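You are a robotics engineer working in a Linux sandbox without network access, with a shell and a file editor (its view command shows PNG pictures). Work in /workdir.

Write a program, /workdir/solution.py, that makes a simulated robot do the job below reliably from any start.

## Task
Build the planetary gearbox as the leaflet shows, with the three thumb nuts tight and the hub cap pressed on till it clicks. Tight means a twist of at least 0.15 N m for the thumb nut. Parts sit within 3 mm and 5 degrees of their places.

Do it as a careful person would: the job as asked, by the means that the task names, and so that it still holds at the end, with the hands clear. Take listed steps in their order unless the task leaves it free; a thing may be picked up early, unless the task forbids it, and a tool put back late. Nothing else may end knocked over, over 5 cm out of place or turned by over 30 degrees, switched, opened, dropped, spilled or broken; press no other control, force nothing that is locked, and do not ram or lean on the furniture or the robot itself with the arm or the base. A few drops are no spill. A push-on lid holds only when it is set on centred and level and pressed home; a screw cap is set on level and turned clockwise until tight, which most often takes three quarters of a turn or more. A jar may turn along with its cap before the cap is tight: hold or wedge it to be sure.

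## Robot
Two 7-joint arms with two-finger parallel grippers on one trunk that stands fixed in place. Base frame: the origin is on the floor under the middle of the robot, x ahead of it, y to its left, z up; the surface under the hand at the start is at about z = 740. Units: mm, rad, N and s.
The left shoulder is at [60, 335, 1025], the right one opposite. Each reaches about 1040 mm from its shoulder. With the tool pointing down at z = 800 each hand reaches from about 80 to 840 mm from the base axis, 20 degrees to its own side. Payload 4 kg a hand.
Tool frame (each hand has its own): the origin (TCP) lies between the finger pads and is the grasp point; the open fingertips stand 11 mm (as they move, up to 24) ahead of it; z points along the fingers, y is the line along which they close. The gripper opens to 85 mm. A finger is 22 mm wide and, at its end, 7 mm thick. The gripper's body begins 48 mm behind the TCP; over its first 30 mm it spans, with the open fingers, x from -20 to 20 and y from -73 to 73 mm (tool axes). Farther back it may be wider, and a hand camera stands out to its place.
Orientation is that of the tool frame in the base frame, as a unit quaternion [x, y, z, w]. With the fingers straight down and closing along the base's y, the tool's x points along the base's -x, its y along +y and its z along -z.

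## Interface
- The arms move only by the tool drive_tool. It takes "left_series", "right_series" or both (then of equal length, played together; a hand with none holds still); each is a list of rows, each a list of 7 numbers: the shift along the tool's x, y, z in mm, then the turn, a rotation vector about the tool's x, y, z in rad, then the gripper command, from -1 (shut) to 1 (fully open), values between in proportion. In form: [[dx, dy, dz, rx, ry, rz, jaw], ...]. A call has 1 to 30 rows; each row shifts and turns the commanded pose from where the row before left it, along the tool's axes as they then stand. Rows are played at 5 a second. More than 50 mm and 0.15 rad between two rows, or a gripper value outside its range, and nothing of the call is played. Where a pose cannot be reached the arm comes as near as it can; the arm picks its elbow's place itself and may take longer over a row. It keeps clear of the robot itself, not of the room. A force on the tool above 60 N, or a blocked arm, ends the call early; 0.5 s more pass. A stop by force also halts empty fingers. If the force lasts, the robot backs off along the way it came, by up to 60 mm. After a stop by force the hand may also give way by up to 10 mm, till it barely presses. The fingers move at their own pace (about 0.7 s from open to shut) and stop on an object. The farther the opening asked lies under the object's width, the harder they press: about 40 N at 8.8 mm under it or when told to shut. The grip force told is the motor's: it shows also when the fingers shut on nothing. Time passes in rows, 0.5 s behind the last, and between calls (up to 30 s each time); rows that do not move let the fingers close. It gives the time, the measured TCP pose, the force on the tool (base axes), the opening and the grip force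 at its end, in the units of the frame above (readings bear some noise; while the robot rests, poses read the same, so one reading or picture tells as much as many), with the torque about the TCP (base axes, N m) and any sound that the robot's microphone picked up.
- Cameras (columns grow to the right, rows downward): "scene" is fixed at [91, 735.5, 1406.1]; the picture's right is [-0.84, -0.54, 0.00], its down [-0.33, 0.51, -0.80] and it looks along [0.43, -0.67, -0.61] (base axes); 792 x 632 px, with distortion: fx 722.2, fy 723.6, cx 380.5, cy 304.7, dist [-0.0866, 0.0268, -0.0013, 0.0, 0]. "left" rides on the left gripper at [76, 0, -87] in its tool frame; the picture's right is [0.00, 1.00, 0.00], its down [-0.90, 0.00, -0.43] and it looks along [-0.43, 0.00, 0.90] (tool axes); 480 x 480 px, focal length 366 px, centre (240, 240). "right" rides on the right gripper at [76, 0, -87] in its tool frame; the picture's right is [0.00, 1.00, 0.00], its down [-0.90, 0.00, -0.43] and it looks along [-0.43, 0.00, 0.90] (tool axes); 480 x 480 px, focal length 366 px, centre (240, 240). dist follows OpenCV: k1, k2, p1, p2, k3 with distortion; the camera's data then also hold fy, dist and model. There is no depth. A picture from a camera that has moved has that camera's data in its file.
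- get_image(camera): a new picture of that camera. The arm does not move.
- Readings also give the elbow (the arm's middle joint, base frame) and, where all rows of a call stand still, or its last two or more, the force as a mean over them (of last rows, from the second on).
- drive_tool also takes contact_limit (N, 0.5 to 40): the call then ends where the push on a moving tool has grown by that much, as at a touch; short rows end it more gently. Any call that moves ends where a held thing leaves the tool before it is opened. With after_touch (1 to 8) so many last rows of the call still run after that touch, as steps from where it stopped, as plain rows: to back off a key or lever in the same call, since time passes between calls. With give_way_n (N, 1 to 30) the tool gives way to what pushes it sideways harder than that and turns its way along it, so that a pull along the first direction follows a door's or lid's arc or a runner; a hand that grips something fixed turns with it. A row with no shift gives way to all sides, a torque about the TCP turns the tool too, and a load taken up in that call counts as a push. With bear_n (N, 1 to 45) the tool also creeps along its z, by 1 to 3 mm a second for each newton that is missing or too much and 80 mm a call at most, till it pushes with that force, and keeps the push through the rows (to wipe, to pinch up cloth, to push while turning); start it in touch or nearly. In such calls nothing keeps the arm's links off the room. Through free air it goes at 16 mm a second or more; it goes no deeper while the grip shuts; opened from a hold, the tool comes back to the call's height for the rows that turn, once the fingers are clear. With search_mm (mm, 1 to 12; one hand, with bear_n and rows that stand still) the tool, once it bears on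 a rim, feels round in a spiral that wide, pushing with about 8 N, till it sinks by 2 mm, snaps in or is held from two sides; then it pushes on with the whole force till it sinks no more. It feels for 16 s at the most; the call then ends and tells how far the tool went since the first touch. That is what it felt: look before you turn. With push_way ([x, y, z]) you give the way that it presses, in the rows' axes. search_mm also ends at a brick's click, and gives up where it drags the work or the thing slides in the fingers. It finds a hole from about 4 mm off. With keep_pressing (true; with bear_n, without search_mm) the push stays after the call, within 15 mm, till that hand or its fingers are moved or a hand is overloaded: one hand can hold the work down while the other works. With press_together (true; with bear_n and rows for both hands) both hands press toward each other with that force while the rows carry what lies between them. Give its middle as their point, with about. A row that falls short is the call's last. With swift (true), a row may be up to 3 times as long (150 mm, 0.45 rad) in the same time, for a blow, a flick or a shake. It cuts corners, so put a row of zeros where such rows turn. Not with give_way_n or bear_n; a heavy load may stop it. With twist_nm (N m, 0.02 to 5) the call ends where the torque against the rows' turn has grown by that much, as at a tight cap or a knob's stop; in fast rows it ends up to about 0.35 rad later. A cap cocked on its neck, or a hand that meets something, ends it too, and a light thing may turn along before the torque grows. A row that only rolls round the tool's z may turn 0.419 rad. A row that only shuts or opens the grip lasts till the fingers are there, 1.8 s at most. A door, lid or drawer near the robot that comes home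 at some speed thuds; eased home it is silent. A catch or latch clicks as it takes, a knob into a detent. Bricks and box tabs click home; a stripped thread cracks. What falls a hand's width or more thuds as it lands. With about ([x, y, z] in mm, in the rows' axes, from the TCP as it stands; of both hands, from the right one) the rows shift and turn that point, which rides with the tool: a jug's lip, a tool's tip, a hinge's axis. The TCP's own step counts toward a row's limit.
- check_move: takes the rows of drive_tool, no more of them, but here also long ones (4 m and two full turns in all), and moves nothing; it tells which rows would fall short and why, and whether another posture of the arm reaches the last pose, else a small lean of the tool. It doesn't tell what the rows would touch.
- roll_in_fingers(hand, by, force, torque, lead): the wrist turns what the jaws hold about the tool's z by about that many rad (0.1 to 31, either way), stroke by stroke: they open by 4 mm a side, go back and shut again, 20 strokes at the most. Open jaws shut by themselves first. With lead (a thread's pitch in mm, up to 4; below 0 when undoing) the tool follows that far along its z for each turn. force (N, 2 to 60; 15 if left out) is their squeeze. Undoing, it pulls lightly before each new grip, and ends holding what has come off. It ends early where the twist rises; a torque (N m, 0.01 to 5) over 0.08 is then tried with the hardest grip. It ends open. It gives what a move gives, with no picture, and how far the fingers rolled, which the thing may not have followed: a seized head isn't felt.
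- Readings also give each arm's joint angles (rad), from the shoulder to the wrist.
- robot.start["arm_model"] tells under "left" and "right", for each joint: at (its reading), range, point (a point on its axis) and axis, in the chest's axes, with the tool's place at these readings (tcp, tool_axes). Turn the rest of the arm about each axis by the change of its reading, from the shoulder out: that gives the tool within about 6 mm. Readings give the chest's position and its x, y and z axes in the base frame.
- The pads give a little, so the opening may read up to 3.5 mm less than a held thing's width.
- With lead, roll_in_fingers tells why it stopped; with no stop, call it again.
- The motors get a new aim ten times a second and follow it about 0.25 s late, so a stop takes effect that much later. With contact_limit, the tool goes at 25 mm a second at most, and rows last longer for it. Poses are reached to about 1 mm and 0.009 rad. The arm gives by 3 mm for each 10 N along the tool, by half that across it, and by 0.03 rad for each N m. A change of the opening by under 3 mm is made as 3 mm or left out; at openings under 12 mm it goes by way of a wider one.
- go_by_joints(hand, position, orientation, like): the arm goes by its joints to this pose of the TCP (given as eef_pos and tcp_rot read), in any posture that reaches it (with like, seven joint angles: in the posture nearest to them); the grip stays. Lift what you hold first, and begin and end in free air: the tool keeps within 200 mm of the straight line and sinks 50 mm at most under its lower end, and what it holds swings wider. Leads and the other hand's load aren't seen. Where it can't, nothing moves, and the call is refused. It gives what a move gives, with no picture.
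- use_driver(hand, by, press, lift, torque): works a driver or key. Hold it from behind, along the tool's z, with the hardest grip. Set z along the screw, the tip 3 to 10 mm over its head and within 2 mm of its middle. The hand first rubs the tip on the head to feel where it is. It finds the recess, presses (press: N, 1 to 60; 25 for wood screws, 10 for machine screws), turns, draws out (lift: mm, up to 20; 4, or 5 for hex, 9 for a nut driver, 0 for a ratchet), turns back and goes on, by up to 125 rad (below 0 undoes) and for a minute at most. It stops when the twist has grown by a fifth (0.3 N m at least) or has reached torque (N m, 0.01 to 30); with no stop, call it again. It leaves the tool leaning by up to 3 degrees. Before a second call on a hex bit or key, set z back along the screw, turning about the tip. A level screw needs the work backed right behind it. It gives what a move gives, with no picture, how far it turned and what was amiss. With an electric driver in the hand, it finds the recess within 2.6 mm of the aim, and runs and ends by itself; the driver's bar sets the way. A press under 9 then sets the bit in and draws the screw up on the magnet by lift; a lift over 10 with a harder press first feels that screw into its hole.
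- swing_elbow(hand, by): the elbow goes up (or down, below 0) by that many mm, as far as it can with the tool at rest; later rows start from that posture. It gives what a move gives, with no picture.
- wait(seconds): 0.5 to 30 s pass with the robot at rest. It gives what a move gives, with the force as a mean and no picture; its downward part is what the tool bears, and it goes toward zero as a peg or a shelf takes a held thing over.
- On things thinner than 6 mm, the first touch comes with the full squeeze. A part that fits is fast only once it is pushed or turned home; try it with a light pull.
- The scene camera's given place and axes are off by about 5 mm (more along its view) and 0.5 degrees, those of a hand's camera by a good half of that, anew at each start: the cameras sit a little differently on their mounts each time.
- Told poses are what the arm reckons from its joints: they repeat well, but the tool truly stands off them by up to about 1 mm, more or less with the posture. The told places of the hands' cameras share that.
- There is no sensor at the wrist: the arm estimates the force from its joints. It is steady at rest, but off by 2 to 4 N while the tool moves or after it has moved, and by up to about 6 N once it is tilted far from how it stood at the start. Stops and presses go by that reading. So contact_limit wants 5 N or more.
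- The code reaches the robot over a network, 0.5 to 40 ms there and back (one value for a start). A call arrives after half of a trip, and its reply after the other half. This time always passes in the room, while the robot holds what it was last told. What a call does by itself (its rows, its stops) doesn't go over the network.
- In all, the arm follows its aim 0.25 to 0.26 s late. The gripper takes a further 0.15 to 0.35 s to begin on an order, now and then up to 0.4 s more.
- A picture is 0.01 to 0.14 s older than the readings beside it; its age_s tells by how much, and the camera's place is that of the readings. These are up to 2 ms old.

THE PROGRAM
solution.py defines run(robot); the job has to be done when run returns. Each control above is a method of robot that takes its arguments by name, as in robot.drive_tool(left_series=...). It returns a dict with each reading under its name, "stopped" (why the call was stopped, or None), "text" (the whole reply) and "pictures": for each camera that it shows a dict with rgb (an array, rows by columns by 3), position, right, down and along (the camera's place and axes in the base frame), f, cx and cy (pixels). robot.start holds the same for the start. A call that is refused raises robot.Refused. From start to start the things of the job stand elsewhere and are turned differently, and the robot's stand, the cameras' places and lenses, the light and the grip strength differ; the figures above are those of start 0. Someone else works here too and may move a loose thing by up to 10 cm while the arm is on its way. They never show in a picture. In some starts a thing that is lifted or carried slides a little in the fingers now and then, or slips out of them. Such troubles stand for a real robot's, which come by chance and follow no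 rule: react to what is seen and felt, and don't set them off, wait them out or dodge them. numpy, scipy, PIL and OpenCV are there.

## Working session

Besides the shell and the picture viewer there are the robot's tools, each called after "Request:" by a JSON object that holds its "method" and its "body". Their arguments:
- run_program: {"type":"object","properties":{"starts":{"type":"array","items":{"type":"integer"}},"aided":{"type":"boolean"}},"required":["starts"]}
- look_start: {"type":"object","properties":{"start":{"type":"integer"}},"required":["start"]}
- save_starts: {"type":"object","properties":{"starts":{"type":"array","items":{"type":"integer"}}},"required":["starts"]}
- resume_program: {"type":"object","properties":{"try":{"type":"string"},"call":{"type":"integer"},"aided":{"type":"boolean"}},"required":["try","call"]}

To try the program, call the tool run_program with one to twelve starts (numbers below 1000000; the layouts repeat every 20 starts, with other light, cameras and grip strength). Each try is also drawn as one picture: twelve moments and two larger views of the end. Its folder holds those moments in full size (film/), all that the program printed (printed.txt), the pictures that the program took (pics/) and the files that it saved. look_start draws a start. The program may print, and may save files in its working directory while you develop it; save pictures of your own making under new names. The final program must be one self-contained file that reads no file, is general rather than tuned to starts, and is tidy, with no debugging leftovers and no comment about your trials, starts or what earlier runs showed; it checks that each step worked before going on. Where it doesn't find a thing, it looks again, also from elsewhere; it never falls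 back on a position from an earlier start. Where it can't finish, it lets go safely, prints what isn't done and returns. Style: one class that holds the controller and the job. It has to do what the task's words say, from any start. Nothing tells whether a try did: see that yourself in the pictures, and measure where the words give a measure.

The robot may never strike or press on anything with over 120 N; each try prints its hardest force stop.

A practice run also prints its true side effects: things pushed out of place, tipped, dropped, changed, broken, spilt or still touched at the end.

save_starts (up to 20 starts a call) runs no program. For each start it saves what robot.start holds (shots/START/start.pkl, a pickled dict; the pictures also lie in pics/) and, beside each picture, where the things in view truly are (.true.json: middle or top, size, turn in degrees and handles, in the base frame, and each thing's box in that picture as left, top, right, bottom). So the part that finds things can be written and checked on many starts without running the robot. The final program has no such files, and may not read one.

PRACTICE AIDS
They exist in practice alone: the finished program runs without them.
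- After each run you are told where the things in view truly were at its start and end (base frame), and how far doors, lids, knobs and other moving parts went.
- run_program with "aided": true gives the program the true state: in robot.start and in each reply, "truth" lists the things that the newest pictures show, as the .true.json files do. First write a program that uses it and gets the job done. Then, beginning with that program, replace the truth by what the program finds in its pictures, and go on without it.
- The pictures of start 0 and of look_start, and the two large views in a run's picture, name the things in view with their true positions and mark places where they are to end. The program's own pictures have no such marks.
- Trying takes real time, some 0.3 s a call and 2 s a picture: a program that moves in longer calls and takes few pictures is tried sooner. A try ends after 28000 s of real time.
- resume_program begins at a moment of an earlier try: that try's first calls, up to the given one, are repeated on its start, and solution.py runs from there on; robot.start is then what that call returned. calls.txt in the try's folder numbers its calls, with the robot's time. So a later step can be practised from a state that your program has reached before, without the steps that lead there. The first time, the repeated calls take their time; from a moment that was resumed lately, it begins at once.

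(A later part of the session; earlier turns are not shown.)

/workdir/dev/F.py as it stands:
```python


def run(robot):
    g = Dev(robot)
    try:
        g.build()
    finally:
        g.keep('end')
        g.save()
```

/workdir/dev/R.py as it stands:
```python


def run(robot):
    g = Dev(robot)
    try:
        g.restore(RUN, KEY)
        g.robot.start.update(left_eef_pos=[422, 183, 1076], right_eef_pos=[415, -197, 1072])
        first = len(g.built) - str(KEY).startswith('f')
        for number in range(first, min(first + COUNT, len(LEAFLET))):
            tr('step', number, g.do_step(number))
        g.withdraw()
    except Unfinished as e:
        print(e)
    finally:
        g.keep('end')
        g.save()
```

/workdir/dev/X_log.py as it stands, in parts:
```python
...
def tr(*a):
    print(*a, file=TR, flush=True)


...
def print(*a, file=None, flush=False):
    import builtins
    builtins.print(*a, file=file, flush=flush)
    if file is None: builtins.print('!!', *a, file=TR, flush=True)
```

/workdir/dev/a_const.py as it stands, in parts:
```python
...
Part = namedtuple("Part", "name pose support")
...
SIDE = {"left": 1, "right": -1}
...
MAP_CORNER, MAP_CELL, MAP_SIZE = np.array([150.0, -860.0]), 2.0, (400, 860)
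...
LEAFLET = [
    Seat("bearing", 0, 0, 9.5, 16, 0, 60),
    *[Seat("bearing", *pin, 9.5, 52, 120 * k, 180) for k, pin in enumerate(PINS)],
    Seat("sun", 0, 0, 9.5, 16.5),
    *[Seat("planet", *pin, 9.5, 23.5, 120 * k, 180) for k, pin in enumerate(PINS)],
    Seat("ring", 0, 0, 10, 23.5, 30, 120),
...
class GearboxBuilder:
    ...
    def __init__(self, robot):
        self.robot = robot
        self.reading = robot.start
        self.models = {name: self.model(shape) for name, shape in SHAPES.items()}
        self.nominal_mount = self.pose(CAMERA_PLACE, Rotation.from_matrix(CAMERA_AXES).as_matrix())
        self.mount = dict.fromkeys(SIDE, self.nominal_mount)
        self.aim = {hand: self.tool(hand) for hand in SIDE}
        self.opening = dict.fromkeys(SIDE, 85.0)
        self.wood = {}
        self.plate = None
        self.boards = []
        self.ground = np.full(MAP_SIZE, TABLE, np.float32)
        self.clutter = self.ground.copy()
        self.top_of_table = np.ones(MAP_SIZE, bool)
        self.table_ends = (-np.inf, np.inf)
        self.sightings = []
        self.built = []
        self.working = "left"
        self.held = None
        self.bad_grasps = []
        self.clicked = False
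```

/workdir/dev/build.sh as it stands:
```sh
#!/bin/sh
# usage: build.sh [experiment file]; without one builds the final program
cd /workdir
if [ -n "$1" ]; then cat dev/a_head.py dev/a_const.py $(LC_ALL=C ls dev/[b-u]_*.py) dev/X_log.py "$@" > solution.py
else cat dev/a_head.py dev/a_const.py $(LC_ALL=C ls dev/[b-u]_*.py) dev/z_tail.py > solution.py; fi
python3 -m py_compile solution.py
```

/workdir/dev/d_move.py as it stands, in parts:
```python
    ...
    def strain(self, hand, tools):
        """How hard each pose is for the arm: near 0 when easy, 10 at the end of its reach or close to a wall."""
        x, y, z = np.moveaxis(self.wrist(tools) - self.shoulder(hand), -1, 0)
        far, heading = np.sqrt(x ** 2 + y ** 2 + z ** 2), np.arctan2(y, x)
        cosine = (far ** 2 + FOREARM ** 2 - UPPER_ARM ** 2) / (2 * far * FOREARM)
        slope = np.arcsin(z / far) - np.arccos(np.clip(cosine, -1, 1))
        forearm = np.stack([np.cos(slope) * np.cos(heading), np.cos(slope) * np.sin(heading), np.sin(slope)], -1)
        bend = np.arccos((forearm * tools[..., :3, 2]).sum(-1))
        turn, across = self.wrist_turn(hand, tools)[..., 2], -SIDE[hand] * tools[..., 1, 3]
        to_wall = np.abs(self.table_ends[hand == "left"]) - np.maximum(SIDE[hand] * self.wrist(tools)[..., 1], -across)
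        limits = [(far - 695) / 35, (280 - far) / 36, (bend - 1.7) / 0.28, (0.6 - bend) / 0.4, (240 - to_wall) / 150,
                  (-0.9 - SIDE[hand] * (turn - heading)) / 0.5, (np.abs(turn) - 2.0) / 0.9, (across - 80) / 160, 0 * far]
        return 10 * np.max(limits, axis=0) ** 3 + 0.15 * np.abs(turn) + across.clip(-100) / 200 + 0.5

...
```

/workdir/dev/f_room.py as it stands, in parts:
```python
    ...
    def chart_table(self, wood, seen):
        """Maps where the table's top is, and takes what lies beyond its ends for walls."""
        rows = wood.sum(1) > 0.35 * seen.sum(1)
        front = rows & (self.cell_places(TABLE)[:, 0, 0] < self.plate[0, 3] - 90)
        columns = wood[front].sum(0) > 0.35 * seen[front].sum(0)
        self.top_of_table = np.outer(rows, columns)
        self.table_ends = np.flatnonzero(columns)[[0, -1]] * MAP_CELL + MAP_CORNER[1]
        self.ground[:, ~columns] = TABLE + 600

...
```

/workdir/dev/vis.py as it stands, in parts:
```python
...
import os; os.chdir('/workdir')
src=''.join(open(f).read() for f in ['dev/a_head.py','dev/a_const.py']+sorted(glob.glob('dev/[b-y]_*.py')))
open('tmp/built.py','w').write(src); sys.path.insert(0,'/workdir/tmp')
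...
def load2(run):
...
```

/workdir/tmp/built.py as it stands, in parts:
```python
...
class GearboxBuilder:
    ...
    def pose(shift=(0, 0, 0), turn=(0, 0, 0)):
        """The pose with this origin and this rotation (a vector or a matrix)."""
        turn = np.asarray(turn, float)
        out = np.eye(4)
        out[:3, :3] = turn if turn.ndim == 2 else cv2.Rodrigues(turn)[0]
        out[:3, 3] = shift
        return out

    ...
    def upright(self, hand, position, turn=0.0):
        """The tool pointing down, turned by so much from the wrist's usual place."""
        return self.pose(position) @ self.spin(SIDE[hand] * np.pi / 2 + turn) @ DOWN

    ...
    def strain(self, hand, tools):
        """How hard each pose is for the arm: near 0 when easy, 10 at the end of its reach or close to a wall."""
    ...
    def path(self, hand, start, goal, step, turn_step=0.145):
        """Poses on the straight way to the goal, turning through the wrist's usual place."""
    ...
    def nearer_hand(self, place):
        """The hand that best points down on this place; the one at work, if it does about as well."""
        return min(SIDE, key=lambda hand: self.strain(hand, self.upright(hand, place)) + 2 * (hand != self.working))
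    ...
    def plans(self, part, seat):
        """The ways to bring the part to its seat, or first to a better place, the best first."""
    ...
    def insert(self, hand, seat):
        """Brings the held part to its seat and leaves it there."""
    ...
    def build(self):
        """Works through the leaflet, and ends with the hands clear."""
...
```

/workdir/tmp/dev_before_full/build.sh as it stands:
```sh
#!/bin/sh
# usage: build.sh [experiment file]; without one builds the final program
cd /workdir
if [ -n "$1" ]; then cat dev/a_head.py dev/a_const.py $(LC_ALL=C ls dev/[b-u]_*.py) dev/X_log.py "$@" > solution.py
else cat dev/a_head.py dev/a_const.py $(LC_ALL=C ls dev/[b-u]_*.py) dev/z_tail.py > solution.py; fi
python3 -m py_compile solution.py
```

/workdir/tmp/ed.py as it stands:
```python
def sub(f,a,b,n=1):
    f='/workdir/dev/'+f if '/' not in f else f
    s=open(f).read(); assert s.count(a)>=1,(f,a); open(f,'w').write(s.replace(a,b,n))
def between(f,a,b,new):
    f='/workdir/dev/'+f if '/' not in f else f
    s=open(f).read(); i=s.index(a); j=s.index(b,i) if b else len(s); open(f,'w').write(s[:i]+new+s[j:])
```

Request:
{"method": "run_program", "body": {"starts": [1,17,4,6,9,10]}}

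```text
start 1: the program crashed; ended at 65 s after 51 calls; force stops 0; side effects: none; picture: runs/025_start1/film.png
truly, at the start (base frame, mm): gearbox plate middle [607.0, 94.0, 766.0], turned -86.0 degrees; ball bearing middle [455.0, 440.0, 758.0], turned -90.0 degrees; ball bearing middle [455.0, 380.0, 758.0], turned -90.0 degrees; ball bearing middle [455.0, 320.0, 758.0], turned -90.0 degrees; ball bearing middle [455.0, 260.0, 758.0], turned -90.0 degrees; planet gear middle [509.0, 420.0, 756.0], turned 163.0 degrees; gear spacer middle [550.0, 482.0, 758.0], turned 54.0 degrees; planet gear middle [571.0, 298.0, 756.0], turned 117.0 degrees; gear spacer middle [600.0, 237.0, 758.0], turned 12.0 degrees; planet gear middle [516.0, 226.0, 756.0], turned -170.0 degrees; gear spacer middle [621.0, 305.0, 758.0], turned 151.0 degrees; sun gear middle [667.0, 368.0, 761.0], turned 21.0 degrees; ring gear middle [605.0, -93.0, 756.0], turned -177.0 degrees; spider plate middle [649.0, -257.0, 758.0], turned -70.0 degrees; hand wheel middle [494.0, -334.0, 761.0], turned -163.0 degrees; thumb nut middle [501.0, -79.0, 756.0], turned 28.0 degrees
truly, at the end (base frame, mm): gearbox plate middle [607.0, 94.0, 766.0], turned -86.0 degrees; ball bearing middle [455.0, 440.0, 758.0], turned -90.0 degrees; ball bearing middle [455.0, 380.0, 758.0], turned -90.0 degrees; ball bearing middle [455.0, 320.0, 758.0], turned -90.0 degrees; ball bearing middle [455.0, 260.0, 758.0], turned -90.0 degrees; planet gear middle [509.0, 420.0, 756.0], turned 163.0 degrees; gear spacer middle [550.0, 482.0, 758.0], turned 54.0 degrees; planet gear middle [571.0, 298.0, 756.0], turned 117.0 degrees; gear spacer middle [600.0, 237.0, 758.0], turned 12.0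 degrees; planet gear middle [516.0, 226.0, 756.0], turned -170.0 degrees; gear spacer middle [621.0, 305.0, 758.0], turned 151.0 degrees; sun gear middle [667.0, 368.0, 761.0], turned 21.0 degrees; ring gear middle [605.0, -93.0, 756.0], turned -177.0 degrees; spider plate middle [649.0, -257.0, 758.0], turned -70.0 degrees; hand wheel middle [494.0, -334.0, 761.0], turned -163.0 degrees; thumb nut middle [501.0, -79.0, 756.0], turned 28.0 degrees
Traceback (most recent call last):
  File "solution.py", line 1777, in run
    g.build()
    ~~~~~~~^^
  File "solution.py", line 1603, in build
    if not self.do_step(number):
           ~~~~~~~~~~~~^^^^^^^^
  File "solution.py", line 1584, in do_step
    self.install(seat)
    ~~~~~~~~~~~~^^^^^^
  File "solution.py", line 1679, in install
    return super().install(seat)
           ~~~~~~~~~~~~~~~^^^^^^
  File "solution.py", line 1543, in install
    part = part or (place is not None and self.inspect(seat.name, place + 8 * UP, 45)) or self.locate(seat.name)
                                                                                          ~~~~~~~~~~~^^^^^^^^^^^
  File "solution.py", line 935, in locate
    part = self.inspect(name, blob.place)
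  File "solution.py", line 1692, in inspect
    p = super().inspect(name, place, *a)
  File "solution.py", line 906, in inspect
    hand = self.nearer_hand(place + 110 * UP)
  File "solution.py", line 642, in nearer_hand
    return min(SIDE, key=lambda hand: self.strain(hand, self.upright(hand, place)) + 2 * (hand != self.working))
  File "solution.py", line 642, in <lambda>
    return min(SIDE, key=lambda hand: self.strain(hand, self.upright(hand, place)) + 2 * (hand != self.working))
                                      ~~~~~~~~~~~^^^^^^^^^^^^^^^^^^^^^^^^^^^^^^^^^
  File "solution.py", line 482, in strain
    return 10 * np.max(limits, axis=0) ** 3 + 0.15 * np.abs(turn) + across.clip(-100) / 200 + 0.5
                ~~~~~~^^^^^^^^^^^^^^^^
ValueError: setting an array element with a sequence. The requested array has an inhomogeneous shape after 1 dimensions. The detected shape was (9,) + inhomogeneous part.

start 17: the program crashed; ended at 68 s after 47 calls; force stops 0; side effects: none; picture: runs/025_start17/film.png
truly, at the start (base frame, mm): gearbox plate middle [480.0, -104.0, 766.0], turned -9.0 degrees; ball bearing middle [355.0, 240.0, 758.0], turned -90.0 degrees; ball bearing middle [355.0, 180.0, 758.0], turned -90.0 degrees; ball bearing middle [355.0, 120.0, 758.0], turned -90.0 degrees; ball bearing middle [355.0, 60.0, 758.0], turned -90.0 degrees; planet gear middle [582.0, 276.0, 756.0], turned 121.0 degrees; gear spacer middle [423.0, 295.0, 749.0], turned 96.0 degrees; planet gear middle [508.0, 43.0, 756.0], turned 95.0 degrees; gear spacer middle [353.0, 19.0, 758.0], turned 137.0 degrees; planet gear middle [430.0, 34.0, 756.0], turned -27.0 degrees; gear spacer middle [608.0, 3.0, 747.0], turned 13.0 degrees; sun gear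 middle [574.0, 163.0, 761.0], turned 29.0 degrees; ring gear middle [510.0, -295.0, 756.0], turned -108.0 degrees; spider plate middle [549.0, -457.0, 758.0], turned -70.0 degrees; thumb nut middle [363.0, -268.0, 756.0], turned -52.0 degrees; thumb nut middle [350.0, -340.0, 756.0], turned -90.0 degrees
truly, at the end (base frame, mm): gearbox plate middle [480.0, -104.0, 766.0], turned -9.0 degrees; ball bearing middle [355.0, 240.0, 758.0], turned -90.0 degrees; ball bearing middle [355.0, 180.0, 758.0], turned -90.0 degrees; ball bearing middle [355.0, 120.0, 758.0], turned -90.0 degrees; ball bearing middle [355.0, 60.0, 758.0], turned -90.0 degrees; planet gear middle [582.0, 276.0, 756.0], turned 121.0 degrees; gear spacer middle [423.0, 295.0, 749.0], turned 96.0 degrees; planet gear middle [508.0, 43.0, 756.0], turned 95.0 degrees; gear spacer middle [353.0, 19.0, 758.0], turned 137.0 degrees; planet gear middle [430.0, 34.0, 756.0], turned -27.0 degrees; gear spacer middle [608.0, 3.0, 747.0], turned 13.0 degrees; sun gear middle [574.0, 163.0, 761.0], turned 29.0 degrees; ring gear middle [510.0, -295.0, 756.0], turned -108.0 degrees; spider plate middle [549.0, -457.0, 758.0], turned -70.0 degrees; hand wheel middle [298.0, -525.0, 763.0], turned 62.0 degrees; thumb nut middle [363.0, -268.0, 756.0], turned -52.0 degrees
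Traceback (most recent call last):
  File "solution.py", line 1777, in run
    g.build()
    ~~~~~~~^^
  File "solution.py", line 1603, in build
    if not self.do_step(number):
           ~~~~~~~~~~~~^^^^^^^^
  File "solution.py", line 1584, in do_step
    self.install(seat)
    ~~~~~~~~~~~~^^^^^^
  File "solution.py", line 1679, in install
    return super().install(seat)
           ~~~~~~~~~~~~~~~^^^^^^
  File "solution.py", line 1543, in install
    part = part or (place is not None and self.inspect(seat.name, place + 8 * UP, 45)) or self.locate(seat.name)
                                                                                          ~~~~~~~~~~~^^^^^^^^^^^
  File "solution.py", line 935, in locate
    part = self.inspect(name, blob.place)
  File "solution.py", line 1692, in inspect
    p = super().inspect(name, place, *a)
  File "solution.py", line 906, in inspect
    hand = self.nearer_hand(place + 110 * UP)
  File "solution.py", line 642, in nearer_hand
    return min(SIDE, key=lambda hand: self.strain(hand, self.upright(hand, place)) + 2 * (hand != self.working))
  File "solution.py", line 642, in <lambda>
    return min(SIDE, key=lambda hand: self.strain(hand, self.upright(hand, place)) + 2 * (hand != self.working))
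                                      ~~~~~~~~~~~^^^^^^^^^^^^^^^^^^^^^^^^^^^^^^^^^
  File "solution.py", line 482, in strain
    return 10 * np.max(limits, axis=0) ** 3 + 0.15 * np.abs(turn) + across.clip(-100) / 200 + 0.5
                ~~~~~~^^^^^^^^^^^^^^^^
ValueError: setting an array element with a sequence. The requested array has an inhomogeneous shape after 1 dimensions. The detected shape was (9,) + inhomogeneous part.

start 4: the program crashed; ended at 56 s after 46 calls; force stops 0; side effects: none; picture: runs/025_start4/film.png
truly, at the start (base frame, mm): gearbox plate middle [448.0, -64.0, 766.0], turned -89.0 degrees; ball bearing middle [336.0, 307.0, 758.0], turned -95.0 degrees; ball bearing middle [330.0, 248.0, 758.0], turned -95.0 degrees; ball bearing middle [325.0, 188.0, 758.0], turned -95.0 degrees; ball bearing middle [320.0, 128.0, 758.0], turned -95.0 degrees; planet gear middle [475.0, 321.0, 756.0], turned -138.0 degrees; gear spacer middle [341.0, 339.0, 758.0], turned -179.0 degrees; planet gear middle [380.0, 193.0, 756.0], turned 155.0 degrees; gear spacer middle [283.0, 130.0, 758.0], turned -39.0 degrees; planet gear middle [423.0, 120.0, 756.0], turned 54.0 degrees; gear spacer middle [466.0, 189.0, 758.0], turned -116.0 degrees; sun gear middle [284.0, 290.0, 759.0], turned 171.0 degrees; ring gear middle [412.0, -242.0, 756.0], turned 26.0 degrees; spider plate middle [499.0, -407.0, 758.0], turned -70.0 degrees; hand wheel middle [302.0, -496.0, 763.0], turned 164.0 degrees; thumb nut middle [300.0, -230.0, 756.0], turned -90.0 degrees
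truly, at the end (base frame, mm): gearbox plate middle [448.0, -64.0, 766.0], turned -89.0 degrees; ball bearing middle [336.0, 307.0, 758.0], turned -95.0 degrees; ball bearing middle [330.0, 248.0, 758.0], turned -95.0 degrees; ball bearing middle [325.0, 188.0, 758.0], turned -95.0 degrees; ball bearing middle [320.0, 128.0, 758.0], turned -95.0 degrees; planet gear middle [475.0, 321.0, 756.0], turned -138.0 degrees; gear spacer middle [341.0, 339.0, 758.0], turned -179.0 degrees; planet gear middle [380.0, 193.0, 756.0], turned 155.0 degrees; gear spacer middle [283.0, 130.0, 758.0], turned -39.0 degrees; planet gear middle [423.0, 120.0, 756.0], turned 54.0 degrees; gear spacer middle [466.0, 189.0, 758.0], turned -116.0 degrees; sun gear middle [284.0, 290.0, 759.0], turned 171.0 degrees; ring gear middle [412.0, -242.0, 756.0], turned 26.0 degrees; spider plate middle [499.0, -407.0, 758.0], turned -70.0 degrees; hand wheel middle [302.0, -496.0, 763.0], turned 164.0 degrees; thumb nut middle [300.0, -230.0, 756.0], turned -90.0 degrees
Traceback (most recent call last):
  File "solution.py", line 1777, in run
    g.build()
    ~~~~~~~^^
  File "solution.py", line 1603, in build
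    if not self.do_step(number):
           ~~~~~~~~~~~~^^^^^^^^
  File "solution.py", line 1584, in do_step
    self.install(seat)
    ~~~~~~~~~~~~^^^^^^
  File "solution.py", line 1679, in install
    return super().install(seat)
           ~~~~~~~~~~~~~~~^^^^^^
  File "solution.py", line 1543, in install
    part = part or (place is not None and self.inspect(seat.name, place + 8 * UP, 45)) or self.locate(seat.name)
                                                                                          ~~~~~~~~~~~^^^^^^^^^^^
  File "solution.py", line 935, in locate
    part = self.inspect(name, blob.place)
  File "solution.py", line 1692, in inspect
    p = super().inspect(name, place, *a)
  File "solution.py", line 906, in inspect
    hand = self.nearer_hand(place + 110 * UP)
  File "solution.py", line 642, in nearer_hand
    return min(SIDE, key=lambda hand: self.strain(hand, self.upright(hand, place)) + 2 * (hand != self.working))
  File "solution.py", line 642, in <lambda>
    return min(SIDE, key=lambda hand: self.strain(hand, self.upright(hand, place)) + 2 * (hand != self.working))
                                      ~~~~~~~~~~~^^^^^^^^^^^^^^^^^^^^^^^^^^^^^^^^^
  File "solution.py", line 482, in strain
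    return 10 * np.max(limits, axis=0) ** 3 + 0.15 * np.abs(turn) + across.clip(-100) / 200 + 0.5
                ~~~~~~^^^^^^^^^^^^^^^^
ValueError: setting an array element with a sequence. The requested array has an inhomogeneous shape after 1 dimensions. The detected shape was (9,) + inhomogeneous part.

start 6: the program crashed; ended at 57 s after 47 calls; force stops 0; side effects: none; picture: runs/025_start6/film.png
truly, at the start (base frame, mm): gearbox plate middle [522.0, -5.0, 766.0], turned -80.0 degrees; ball bearing middle [333.0, 344.0, 758.0], turned -92.0 degrees; ball bearing middle [331.0, 284.0, 758.0], turned -92.0 degrees; ball bearing middle [329.0, 224.0, 758.0], turned -92.0 degrees; ball bearing middle [327.0, 164.0, 758.0], turned -92.0 degrees; planet gear middle [547.0, 375.0, 756.0], turned 11.0 degrees; gear spacer middle [580.0, 293.0, 758.0], turned 11.0 degrees; planet gear middle [392.0, 259.0, 756.0], turned -163.0 degrees; gear spacer middle [447.0, 224.0, 758.0], turned 117.0 degrees; planet gear middle [380.0, -47.0, 747.0], turned 45.0 degrees; gear spacer middle [477.0, 121.0, 758.0], turned -6.0 degrees; sun gear middle [441.0, 344.0, 761.0], turned 112.0 degrees; ring gear middle [530.0, -202.0, 756.0], turned 152.0 degrees; spider plate middle [549.0, -357.0, 758.0], turned -70.0 degrees; hand wheel middle [331.0, -449.0, 763.0], turned 140.0 degrees; thumb nut middle [350.0, -180.0, 756.0], turned -90.0 degrees
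truly, at the end (base frame, mm): gearbox plate middle [522.0, -5.0, 766.0], turned -80.0 degrees; ball bearing middle [333.0, 344.0, 758.0], turned -92.0 degrees; ball bearing middle [331.0, 284.0, 758.0], turned -92.0 degrees; ball bearing middle [329.0, 224.0, 758.0], turned -92.0 degrees; ball bearing middle [327.0, 164.0, 758.0], turned -92.0 degrees; planet gear middle [547.0, 375.0, 756.0], turned 11.0 degrees; gear spacer middle [580.0, 293.0, 758.0], turned 11.0 degrees; planet gear middle [392.0, 259.0, 756.0], turned -163.0 degrees; gear spacer middle [447.0, 224.0, 758.0], turned 117.0 degrees; planet gear middle [380.0, -47.0, 747.0], turned 45.0 degrees; gear spacer middle [477.0, 121.0, 758.0], turned -6.0 degrees; sun gear middle [441.0, 344.0, 761.0], turned 112.0 degrees; ring gear middle [530.0, -202.0, 756.0], turned 152.0 degrees; spider plate middle [549.0, -357.0, 758.0], turned -70.0 degrees; hand wheel middle [331.0, -449.0, 763.0], turned 140.0 degrees; thumb nut middle [350.0, -180.0, 756.0], turned -90.0 degrees
Traceback (most recent call last):
  File "solution.py", line 1777, in run
    g.build()
    ~~~~~~~^^
  File "solution.py", line 1603, in build
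    if not self.do_step(number):
           ~~~~~~~~~~~~^^^^^^^^
  File "solution.py", line 1584, in do_step
    self.install(seat)
    ~~~~~~~~~~~~^^^^^^
  File "solution.py", line 1679, in install
    return super().install(seat)
           ~~~~~~~~~~~~~~~^^^^^^
  File "solution.py", line 1543, in install
    part = part or (place is not None and self.inspect(seat.name, place + 8 * UP, 45)) or self.locate(seat.name)
                                                                                          ~~~~~~~~~~~^^^^^^^^^^^
  File "solution.py", line 935, in locate
    part = self.inspect(name, blob.place)
  File "solution.py", line 1692, in inspect
    p = super().inspect(name, place, *a)
  File "solution.py", line 906, in inspect
    hand = self.nearer_hand(place + 110 * UP)
  File "solution.py", line 642, in nearer_hand
    return min(SIDE, key=lambda hand: self.strain(hand, self.upright(hand, place)) + 2 * (hand != self.working))
  File "solution.py", line 642, in <lambda>
    return min(SIDE, key=lambda hand: self.strain(hand, self.upright(hand, place)) + 2 * (hand != self.working))
                                      ~~~~~~~~~~~^^^^^^^^^^^^^^^^^^^^^^^^^^^^^^^^^
  File "solution.py", line 482, in strain
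    return 10 * np.max(limits, axis=0) ** 3 + 0.15 * np.abs(turn) + across.clip(-100) / 200 + 0.5
                ~~~~~~^^^^^^^^^^^^^^^^
ValueError: setting an array element with a sequence. The requested array has an inhomogeneous shape after 1 dimensions. The detected shape was (9,) + inhomogeneous part.

start 9: the program crashed; ended at 57 s after 47 calls; force stops 0; side effects: none; picture: runs/025_start9/film.png
truly, at the start (base frame, mm): gearbox plate middle [574.0, 107.0, 766.0], turned 82.0 degrees; ball bearing middle [405.0, 440.0, 758.0], turned -90.0 degrees; ball bearing middle [405.0, 380.0, 758.0], turned -90.0 degrees; ball bearing middle [405.0, 320.0, 758.0], turned -90.0 degrees; ball bearing middle [405.0, 260.0, 758.0], turned -90.0 degrees; planet gear middle [459.0, 479.0, 756.0], turned 85.0 degrees; gear spacer middle [370.0, 384.0, 758.0], turned 147.0 degrees; planet gear middle [475.0, 350.0, 756.0], turned -79.0 degrees; gear spacer middle [550.0, 320.0, 758.0], turned -134.0 degrees; planet gear middle [433.0, 49.0, 747.0], turned -94.0 degrees; gear spacer middle [369.0, 351.0, 758.0], turned -163.0 degrees; sun gear middle [625.0, 385.0, 761.0], turned 77.0 degrees; ring gear middle [510.0, -84.0, 756.0], turned 72.0 degrees; spider plate middle [598.0, -257.0, 758.0], turned -70.0 degrees; hand wheel middle [349.0, -347.0, 763.0], turned 84.0 degrees; thumb nut middle [366.0, -62.0, 756.0], turned -134.0 degrees
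truly, at the end (base frame, mm): gearbox plate middle [574.0, 107.0, 766.0], turned 82.0 degrees; ball bearing middle [405.0, 440.0, 758.0], turned -90.0 degrees; ball bearing middle [405.0, 380.0, 758.0], turned -90.0 degrees; ball bearing middle [405.0, 320.0, 758.0], turned -90.0 degrees; ball bearing middle [405.0, 260.0, 758.0], turned -90.0 degrees; planet gear middle [459.0, 479.0, 756.0], turned 85.0 degrees; gear spacer middle [370.0, 384.0, 758.0], turned 147.0 degrees; planet gear middle [475.0, 350.0, 756.0], turned -79.0 degrees; gear spacer middle [550.0, 320.0, 758.0], turned -134.0 degrees; planet gear middle [433.0, 49.0, 747.0], turned -94.0 degrees; gear spacer middle [369.0, 351.0, 758.0], turned -163.0 degrees; sun gear middle [625.0, 385.0, 761.0], turned 77.0 degrees; ring gear middle [510.0, -84.0, 756.0], turned 72.0 degrees; spider plate middle [598.0, -257.0, 758.0], turned -70.0 degrees; hand wheel middle [349.0, -347.0, 763.0], turned 84.0 degrees; thumb nut middle [366.0, -62.0, 756.0], turned -134.0 degrees
Traceback (most recent call last):
  File "solution.py", line 1777, in run
    g.build()
    ~~~~~~~^^
  File "solution.py", line 1603, in build
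    if not self.do_step(number):
           ~~~~~~~~~~~~^^^^^^^^
  File "solution.py", line 1584, in do_step
    self.install(seat)
    ~~~~~~~~~~~~^^^^^^
  File "solution.py", line 1679, in install
    return super().install(seat)
           ~~~~~~~~~~~~~~~^^^^^^
  File "solution.py", line 1543, in install
    part = part or (place is not None and self.inspect(seat.name, place + 8 * UP, 45)) or self.locate(seat.name)
                                                                                          ~~~~~~~~~~~^^^^^^^^^^^
  File "solution.py", line 935, in locate
    part = self.inspect(name, blob.place)
  File "solution.py", line 1692, in inspect
    p = super().inspect(name, place, *a)
  File "solution.py", line 906, in inspect
    hand = self.nearer_hand(place + 110 * UP)
  File "solution.py", line 642, in nearer_hand
    return min(SIDE, key=lambda hand: self.strain(hand, self.upright(hand, place)) + 2 * (hand != self.working))
  File "solution.py", line 642, in <lambda>
    return min(SIDE, key=lambda hand: self.strain(hand, self.upright(hand, place)) + 2 * (hand != self.working))
                                      ~~~~~~~~~~~^^^^^^^^^^^^^^^^^^^^^^^^^^^^^^^^^
  File "solution.py", line 482, in strain
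    return 10 * np.max(limits, axis=0) ** 3 + 0.15 * np.abs(turn) + across.clip(-100) / 200 + 0.5
                ~~~~~~^^^^^^^^^^^^^^^^
ValueError: setting an array element with a sequence. The requested array has an inhomogeneous shape after 1 dimensions. The detected shape was (9,) + inhomogeneous part.

start 10: the program crashed; ended at 58 s after 47 calls; force stops 0; side effects: none; picture: runs/025_start10/film.png
truly, at the start (base frame, mm): gearbox plate middle [644.0, 25.0, 766.0], turned -19.0 degrees; ball bearing middle [455.0, 390.0, 758.0], turned -90.0 degrees; ball bearing middle [455.0, 330.0, 758.0], turned -90.0 degrees; ball bearing middle [455.0, 270.0, 758.0], turned -90.0 degrees; ball bearing middle [455.0, 210.0, 758.0], turned -90.0 degrees; planet gear middle [655.0, 315.0, 756.0], turned -119.0 degrees; gear spacer middle [635.0, 384.0, 758.0], turned -20.0 degrees; planet gear middle [525.0, 300.0, 756.0], turned -79.0 degrees; gear spacer middle [663.0, 167.0, 758.0], turned -52.0 degrees; planet gear middle [528.0, 202.0, 756.0], turned -56.0 degrees; gear spacer middle [584.0, 262.0, 758.0], turned 12.0 degrees; sun gear middle [677.0, 377.0, 761.0], turned 92.0 degrees; ring gear middle [560.0, -175.0, 756.0], turned -86.0 degrees; spider plate middle [648.0, -307.0, 758.0], turned -70.0 degrees; hand wheel middle [436.0, -357.0, 772.0], turned 104.0 degrees; thumb nut middle [405.0, -187.0, 749.0], turned -157.0 degrees
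truly, at the end (base frame, mm): gearbox plate middle [644.0, 25.0, 766.0], turned -19.0 degrees; ball bearing middle [455.0, 390.0, 758.0], turned -90.0 degrees; ball bearing middle [455.0, 330.0, 758.0], turned -90.0 degrees; ball bearing middle [455.0, 270.0, 758.0], turned -90.0 degrees; ball bearing middle [455.0, 210.0, 758.0], turned -90.0 degrees; planet gear middle [655.0, 315.0, 756.0], turned -119.0 degrees; gear spacer middle [635.0, 384.0, 758.0], turned -20.0 degrees; planet gear middle [525.0, 300.0, 756.0], turned -79.0 degrees; gear spacer middle [663.0, 167.0, 758.0], turned -52.0 degrees; planet gear middle [528.0, 202.0, 756.0], turned -56.0 degrees; gear spacer middle [584.0, 262.0, 758.0], turned 12.0 degrees; sun gear middle [677.0, 377.0, 761.0], turned 92.0 degrees; spider plate middle [648.0, -307.0, 758.0], turned -70.0 degrees; hand wheel middle [436.0, -357.0, 772.0], turned 104.0 degrees; thumb nut middle [405.0, -187.0, 749.0], turned -157.0 degrees; thumb nut middle [469.0, -199.0, 756.0], turned 10.0 degrees
Traceback (most recent call last):
  File "solution.py", line 1777, in run
    g.build()
    ~~~~~~~^^
  File "solution.py", line 1603, in build
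    if not self.do_step(number):
           ~~~~~~~~~~~~^^^^^^^^
  File "solution.py", line 1584, in do_step
    self.install(seat)
    ~~~~~~~~~~~~^^^^^^
  File "solution.py", line 1679, in install
    return super().install(seat)
           ~~~~~~~~~~~~~~~^^^^^^
  File "solution.py", line 1543, in install
    part = part or (place is not None and self.inspect(seat.name, place + 8 * UP, 45)) or self.locate(seat.name)
                                                                                          ~~~~~~~~~~~^^^^^^^^^^^
  File "solution.py", line 935, in locate
    part = self.inspect(name, blob.place)
  File "solution.py", line 1692, in inspect
    p = super().inspect(name, place, *a)
  File "solution.py", line 906, in inspect
    hand = self.nearer_hand(place + 110 * UP)
  File "solution.py", line 642, in nearer_hand
    return min(SIDE, key=lambda hand: self.strain(hand, self.upright(hand, place)) + 2 * (hand != self.working))
  File "solution.py", line 642, in <lambda>
    return min(SIDE, key=lambda hand: self.strain(hand, self.upright(hand, place)) + 2 * (hand != self.working))
                                      ~~~~~~~~~~~^^^^^^^^^^^^^^^^^^^^^^^^^^^^^^^^^
  File "solution.py", line 482, in strain
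    return 10 * np.max(limits, axis=0) ** 3 + 0.15 * np.abs(turn) + across.clip(-100) / 200 + 0.5
                ~~~~~~^^^^^^^^^^^^^^^^
ValueError: setting an array element with a sequence. The requested array has an inhomogeneous shape after 1 dimensions. The detected shape was (9,) + inhomogeneous part.
```

```bash
cd /workdir; PYTHONPATH=tmp python3 - <<'E'
from ed import *
sub('a_const.py','self.table_ends = (-np.inf, np.inf)','self.table_ends = dict.fromkeys(SIDE, np.inf)')
sub('d_move.py','''        to_wall = np.abs(self.table_ends[hand == "left"]) - np.maximum(''','''        to_wall = self.table_ends[hand] - np.maximum(''')
sub('f_room.py','''        self.table_ends = np.flatnonzero(columns)[[0, -1]] * MAP_CELL + MAP_CORNER[1]
''','''        ys = np.flatnonzero(columns) * MAP_CELL + MAP_CORNER[1]
        self.table_ends = {hand: (side * ys).max() for hand, side in SIDE.items()}
''')
sub('F.py','''        g.build()
''','''        g.build()
    except Exception as e:
        tr('!! CRASH', traceback.format_exc()); print('CRASH', repr(e)[:200])
''')
sub('R.py','''        print(e)
''','''        print(e)
    except Exception as e:
        tr('!! CRASH', traceback.format_exc()); print('CRASH', repr(e)[:200])
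''')
E
cat dev/vis.py; grep -n "find_plate\|survey" runs/025_start*/trace.txt | head -30
```

```text
import sys,pickle,numpy as np,cv2,glob
np.set_printoptions(suppress=True,linewidth=200,precision=2)
import os; os.chdir('/workdir')
src=''.join(open(f).read() for f in ['dev/a_head.py','dev/a_const.py']+sorted(glob.glob('dev/[b-y]_*.py')))
open('tmp/built.py','w').write(src); sys.path.insert(0,'/workdir/tmp')
from built import *
import built
G=GearboxBuilder
def blank():
    g=G.__new__(G); g.models={n:G.model(s) for n,s in SHAPES.items()}
    g.nominal=G.pose(CAMERA_PLACE,Rotation.from_matrix(CAMERA_AXES).as_matrix()); g.mount={h:g.nominal.copy() for h in ('left','right')}; g.wood={}; g.nominal_mount=g.nominal; g.built=[]; g.plate=None; g.held=None; g.boards=[]; g.ground=np.full(MAP_SIZE,TABLE,np.float32); g.clutter=g.ground.copy(); g.table_ends=(-np.inf,np.inf); g.top_of_table=np.ones(MAP_SIZE,bool)
    return g
def view(g,p):
    R=Rotation.from_matrix(np.array([p['right'],p['down'],p['along']]).T).as_matrix()@g.nominal[:3,:3].T
    v=g.make_view(p['hand'],p,G.pose(p['tcp'][0],R),p['width']); v.rgb=p['rgb']; v.tag=p['tag']; return v
def load(g,run): return [view(g,p) for p in pickle.load(open(f'runs/{run}/log.pkl','rb'))]
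def draw(g,v,items,size=400,half=None,others=(),dots=True):
    n,P=items[0]; m=g.models[n]; c=g.project(v,g.carry(P,m.middle))
    if half is None:
        half=np.abs(g.project(v,g.carry(P,np.vstack(m.hulls)))-c).max()*1.25
    s=size/2/half; A=np.array([[s,0,size/2-s*c[0]],[0,s,size/2-s*c[1]]])
    im=cv2.warpAffine(v.rgb,A,(size,size),flags=cv2.INTER_CUBIC)
    for n,P in items if dots else []:
        pts,w=g.visible_edges(g.models[n],P,v,others)
        for q in g.project(v,g.carry(P,pts)):
            q=A@[q[0],q[1],1]; cv2.circle(im,(int(round(q[0]*8)),int(round(q[1]*8))),6,(255,0,255),-1,cv2.LINE_AA,3)
    return im
def label(im,t):
    cv2.putText(im,t,(2,12),0,.42,(0,0,0),3); cv2.putText(im,t,(2,12),0,.42,(255,255,255),1); return im
def show(ims,cols,out='tmp/a.png'):
    ims=list(ims)
    while len(ims)%cols: ims.append(ims[0]*0)
    cv2.imwrite(out,np.vstack([np.hstack(ims[i:i+cols]) for i in range(0,len(ims),cols)])[:,:,::-1])
def refine(g,name,data,slack=(3,3,3,.05,.05,.1),fix=(),iters=4,reach=1.2):
    """data: list of (views,pose). prints dr,dz per rim (joint least squares)."""
    m=g.models[name]; sh=m.shape
    rims=[Rim(z,o,s.x,s.y) for s in sh.solids for o in (s.outer,) for z,k in ((s.foot,'f'),(s.top,'t')) if o and k in s.edges]+list(sh.rims)
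    keys=[]; ids=[]
    for r in rims:
        k=(round(r.z,2),round(float(np.linalg.norm(g.polygon(r.outline),axis=1).max()),2))
        if k not in keys: keys.append(k)
        ids+=[keys.index(k)]*len(g.along_outline(r.outline,sh.gap)[0])
    ids=np.array(ids); K=len(keys); base=m.points.copy(); nrm=np.c_[m.ways[:,1],-m.ways[:,0],0*m.ways[:,0]]; x=np.zeros(2*K)
    vis=[]
    for views,P in data:
        vv=[]
        for v in views:
            pts,_=g.visible_edges(m,P,v,()); S=set(map(tuple,pts)); vv.append(np.array([tuple(p) in S for p in base]))
        vis.append(vv)
    poses=[P for _,P in data]
    for it in range(iters):
        H=np.eye(2*K)/1.0**2; b=-x/1.0**2; sup=np.zeros(K); cnt=np.zeros(K); sol=[]
        for k,c in fix: H[2*k+c,2*k+c]+=1e6
        pts=base+nrm*x[2*ids,None]+np.outer(x[2*ids+1],UP)
        for (views,_),P,vv in zip(data,poses,vis):
            A=[];B=[];e=[];w=[]
            for v,s in zip(views,vv):
                if not s.any(): continue
                W=g.carry(P,pts[s]); cam=g.camera(v); px,ac,miss,wt=g.match_edges(v,W,m.ways[s]@P[:3,:3].T,reach)
                pull=np.c_[ac,-((px-v.centre)*ac).sum(1)/v.focal]@cam[:3,:3].T*(v.focal/((W-cam[:3,3])@cam[:3,2]))[:,None]
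                A.append(np.c_[pull,np.cross(W-P[:3,3],pull)]); Bi=np.zeros((len(W),2*K)); i=np.arange(len(W))
                Bi[i,2*ids[s]]=(pull*(nrm[s]@P[:3,:3].T)).sum(1); Bi[i,2*ids[s]+1]=pull@P[:3,2]; B.append(Bi); e.append(miss); w.append(wt)
                np.add.at(sup,ids[s],wt); np.add.at(cnt,ids[s],1)
            A,B,e,w=np.vstack(A),np.vstack(B),np.concatenate(e),np.concatenate(w)
            Hi=np.linalg.inv(A.T*w@A+np.diag(1/np.square(slack))); AB=A.T*w@B
            H+=B.T*w@B-AB.T@Hi@AB; b+=B.T*w@e-AB.T@Hi@(A.T*w@e); sol.append((Hi,A.T*w@e,AB))
        dx=np.linalg.solve(H,b); x+=dx
        for i,(Hi,ae,AB) in enumerate(sol):
            c=Hi@(ae-AB@dx); o=poses[i][:3,3]; poses[i]=g.pose(o+c[:3],c[3:])@g.pose(-o)@poses[i]
    print(name)
    for k,key in enumerate(keys): print(f'  {k}: z {key[0]} -> {key[0]+x[2*k+1]:.2f}   r {key[1]} -> {key[1]+x[2*k]:.2f}   support {sup[k]/max(cnt[k],1):.2f} n {int(cnt[k])}')
    return poses
def load2(run):
    d=pickle.load(open(f'runs/{run}/log.pkl','rb')); g=blank(); g.mount=d['mount']; g.wood=d['wood']; g.plate=d['plate']; g.boards=d['boards']; g.built=[]; g.d=d
    class Lazy:
        tags=[p['tag'] for p in d['log']]
        def __len__(s): return len(d['log'])
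        def __getitem__(s,i):
            if isinstance(i,slice): return [s[k] for k in range(*i.indices(len(s)))]
            p=dict(d['log'][i]); p['rgb']=cv2.imdecode(p['rgb'],1); v=g.make_view(p['hand'],p,p['tool'],p['width']); v.rgb=p['rgb']; v.tag=p['tag']; v.t=p['t']; return v
    return g,Lazy()
runs/025_start1/trace.txt:1:  find_plate v2 [607.35  90.63 740.  ] r[  0.    0.  -86.4]
runs/025_start1/trace.txt:2:  survey left v18 47
runs/025_start1/trace.txt:3:  survey right v18 44
runs/025_start10/trace.txt:1:  find_plate v2 [644.69  23.05 740.  ] r[  0.    0.  -18.8]
runs/025_start10/trace.txt:2:  survey left v18 47
runs/025_start10/trace.txt:3:  survey right v18 41
runs/025_start17/trace.txt:1:  find_plate v2 [ 479.86 -103.56  740.  ] r[ 0.   0.  -9.1]
runs/025_start17/trace.txt:2:  survey left v18 40
runs/025_start17/trace.txt:3:  survey right v18 39
runs/025_start4/trace.txt:1:  find_plate v2 [447.42 -61.62 740.  ] r[  0.    0.  -89.3]
runs/025_start4/trace.txt:2:  survey left v18 32
runs/025_start4/trace.txt:3:  survey right v18 29
runs/025_start6/trace.txt:1:  find_plate v2 [524.2   -4.14 740.  ] r[  0.    0.  -79.6]
runs/025_start6/trace.txt:2:  survey left v18 38
runs/025_start6/trace.txt:3:  survey right v18 36
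runs/025_start9/trace.txt:1:  find_plate v2 [574.13 104.95 740.  ] r[ 0.   0.  81.7]
runs/025_start9/trace.txt:2:  survey left v18 41
runs/025_start9/trace.txt:3:  survey right v18 39
```

```bash
cd /workdir; sed -i "s/g.table_ends=(-np.inf,np.inf)/g.table_ends=dict.fromkeys(SIDE,np.inf)/" dev/vis.py; cat > tmp/t32.py <<'E'
import sys; sys.path.insert(0,'dev')
from vis import *
import zlib
for r in ('025_start1','025_start17','025_start4','025_start6','025_start9','025_start10'):
    g,L=load2(r); n,st=g.d['states']['end']; vars(g).update(pickle.loads(zlib.decompress(st)))
    print(r,g.table_ends)
    g.table_ends={'left':g.table_ends[1],'right':-g.table_ends[0]}
    print(g.nearer_hand(np.array([400,100,860.])), g.strain('right',g.upright('right',(298,-525,780))))
p=g.plans(Part('bearing',g.pose((455,390,754.5)),.8),LEAFLET[0]); print(p[0].cost)
E
python3 tmp/t32.py; sh dev/build.sh dev/F.py
```

```text
025_start1 [-580.  756.]
right 18.760370370370374
025_start17 [-780.  556.]
right 4.050233730691394
025_start4 [-728.  604.]
right 4.050233730691394
025_start6 [-680.  654.]
right 4.050233730691394
025_start9 [-584.  754.]
right 17.569602962962968
025_start10 [-632.  704.]
right 6.970776296296297
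9.752384560080177
```

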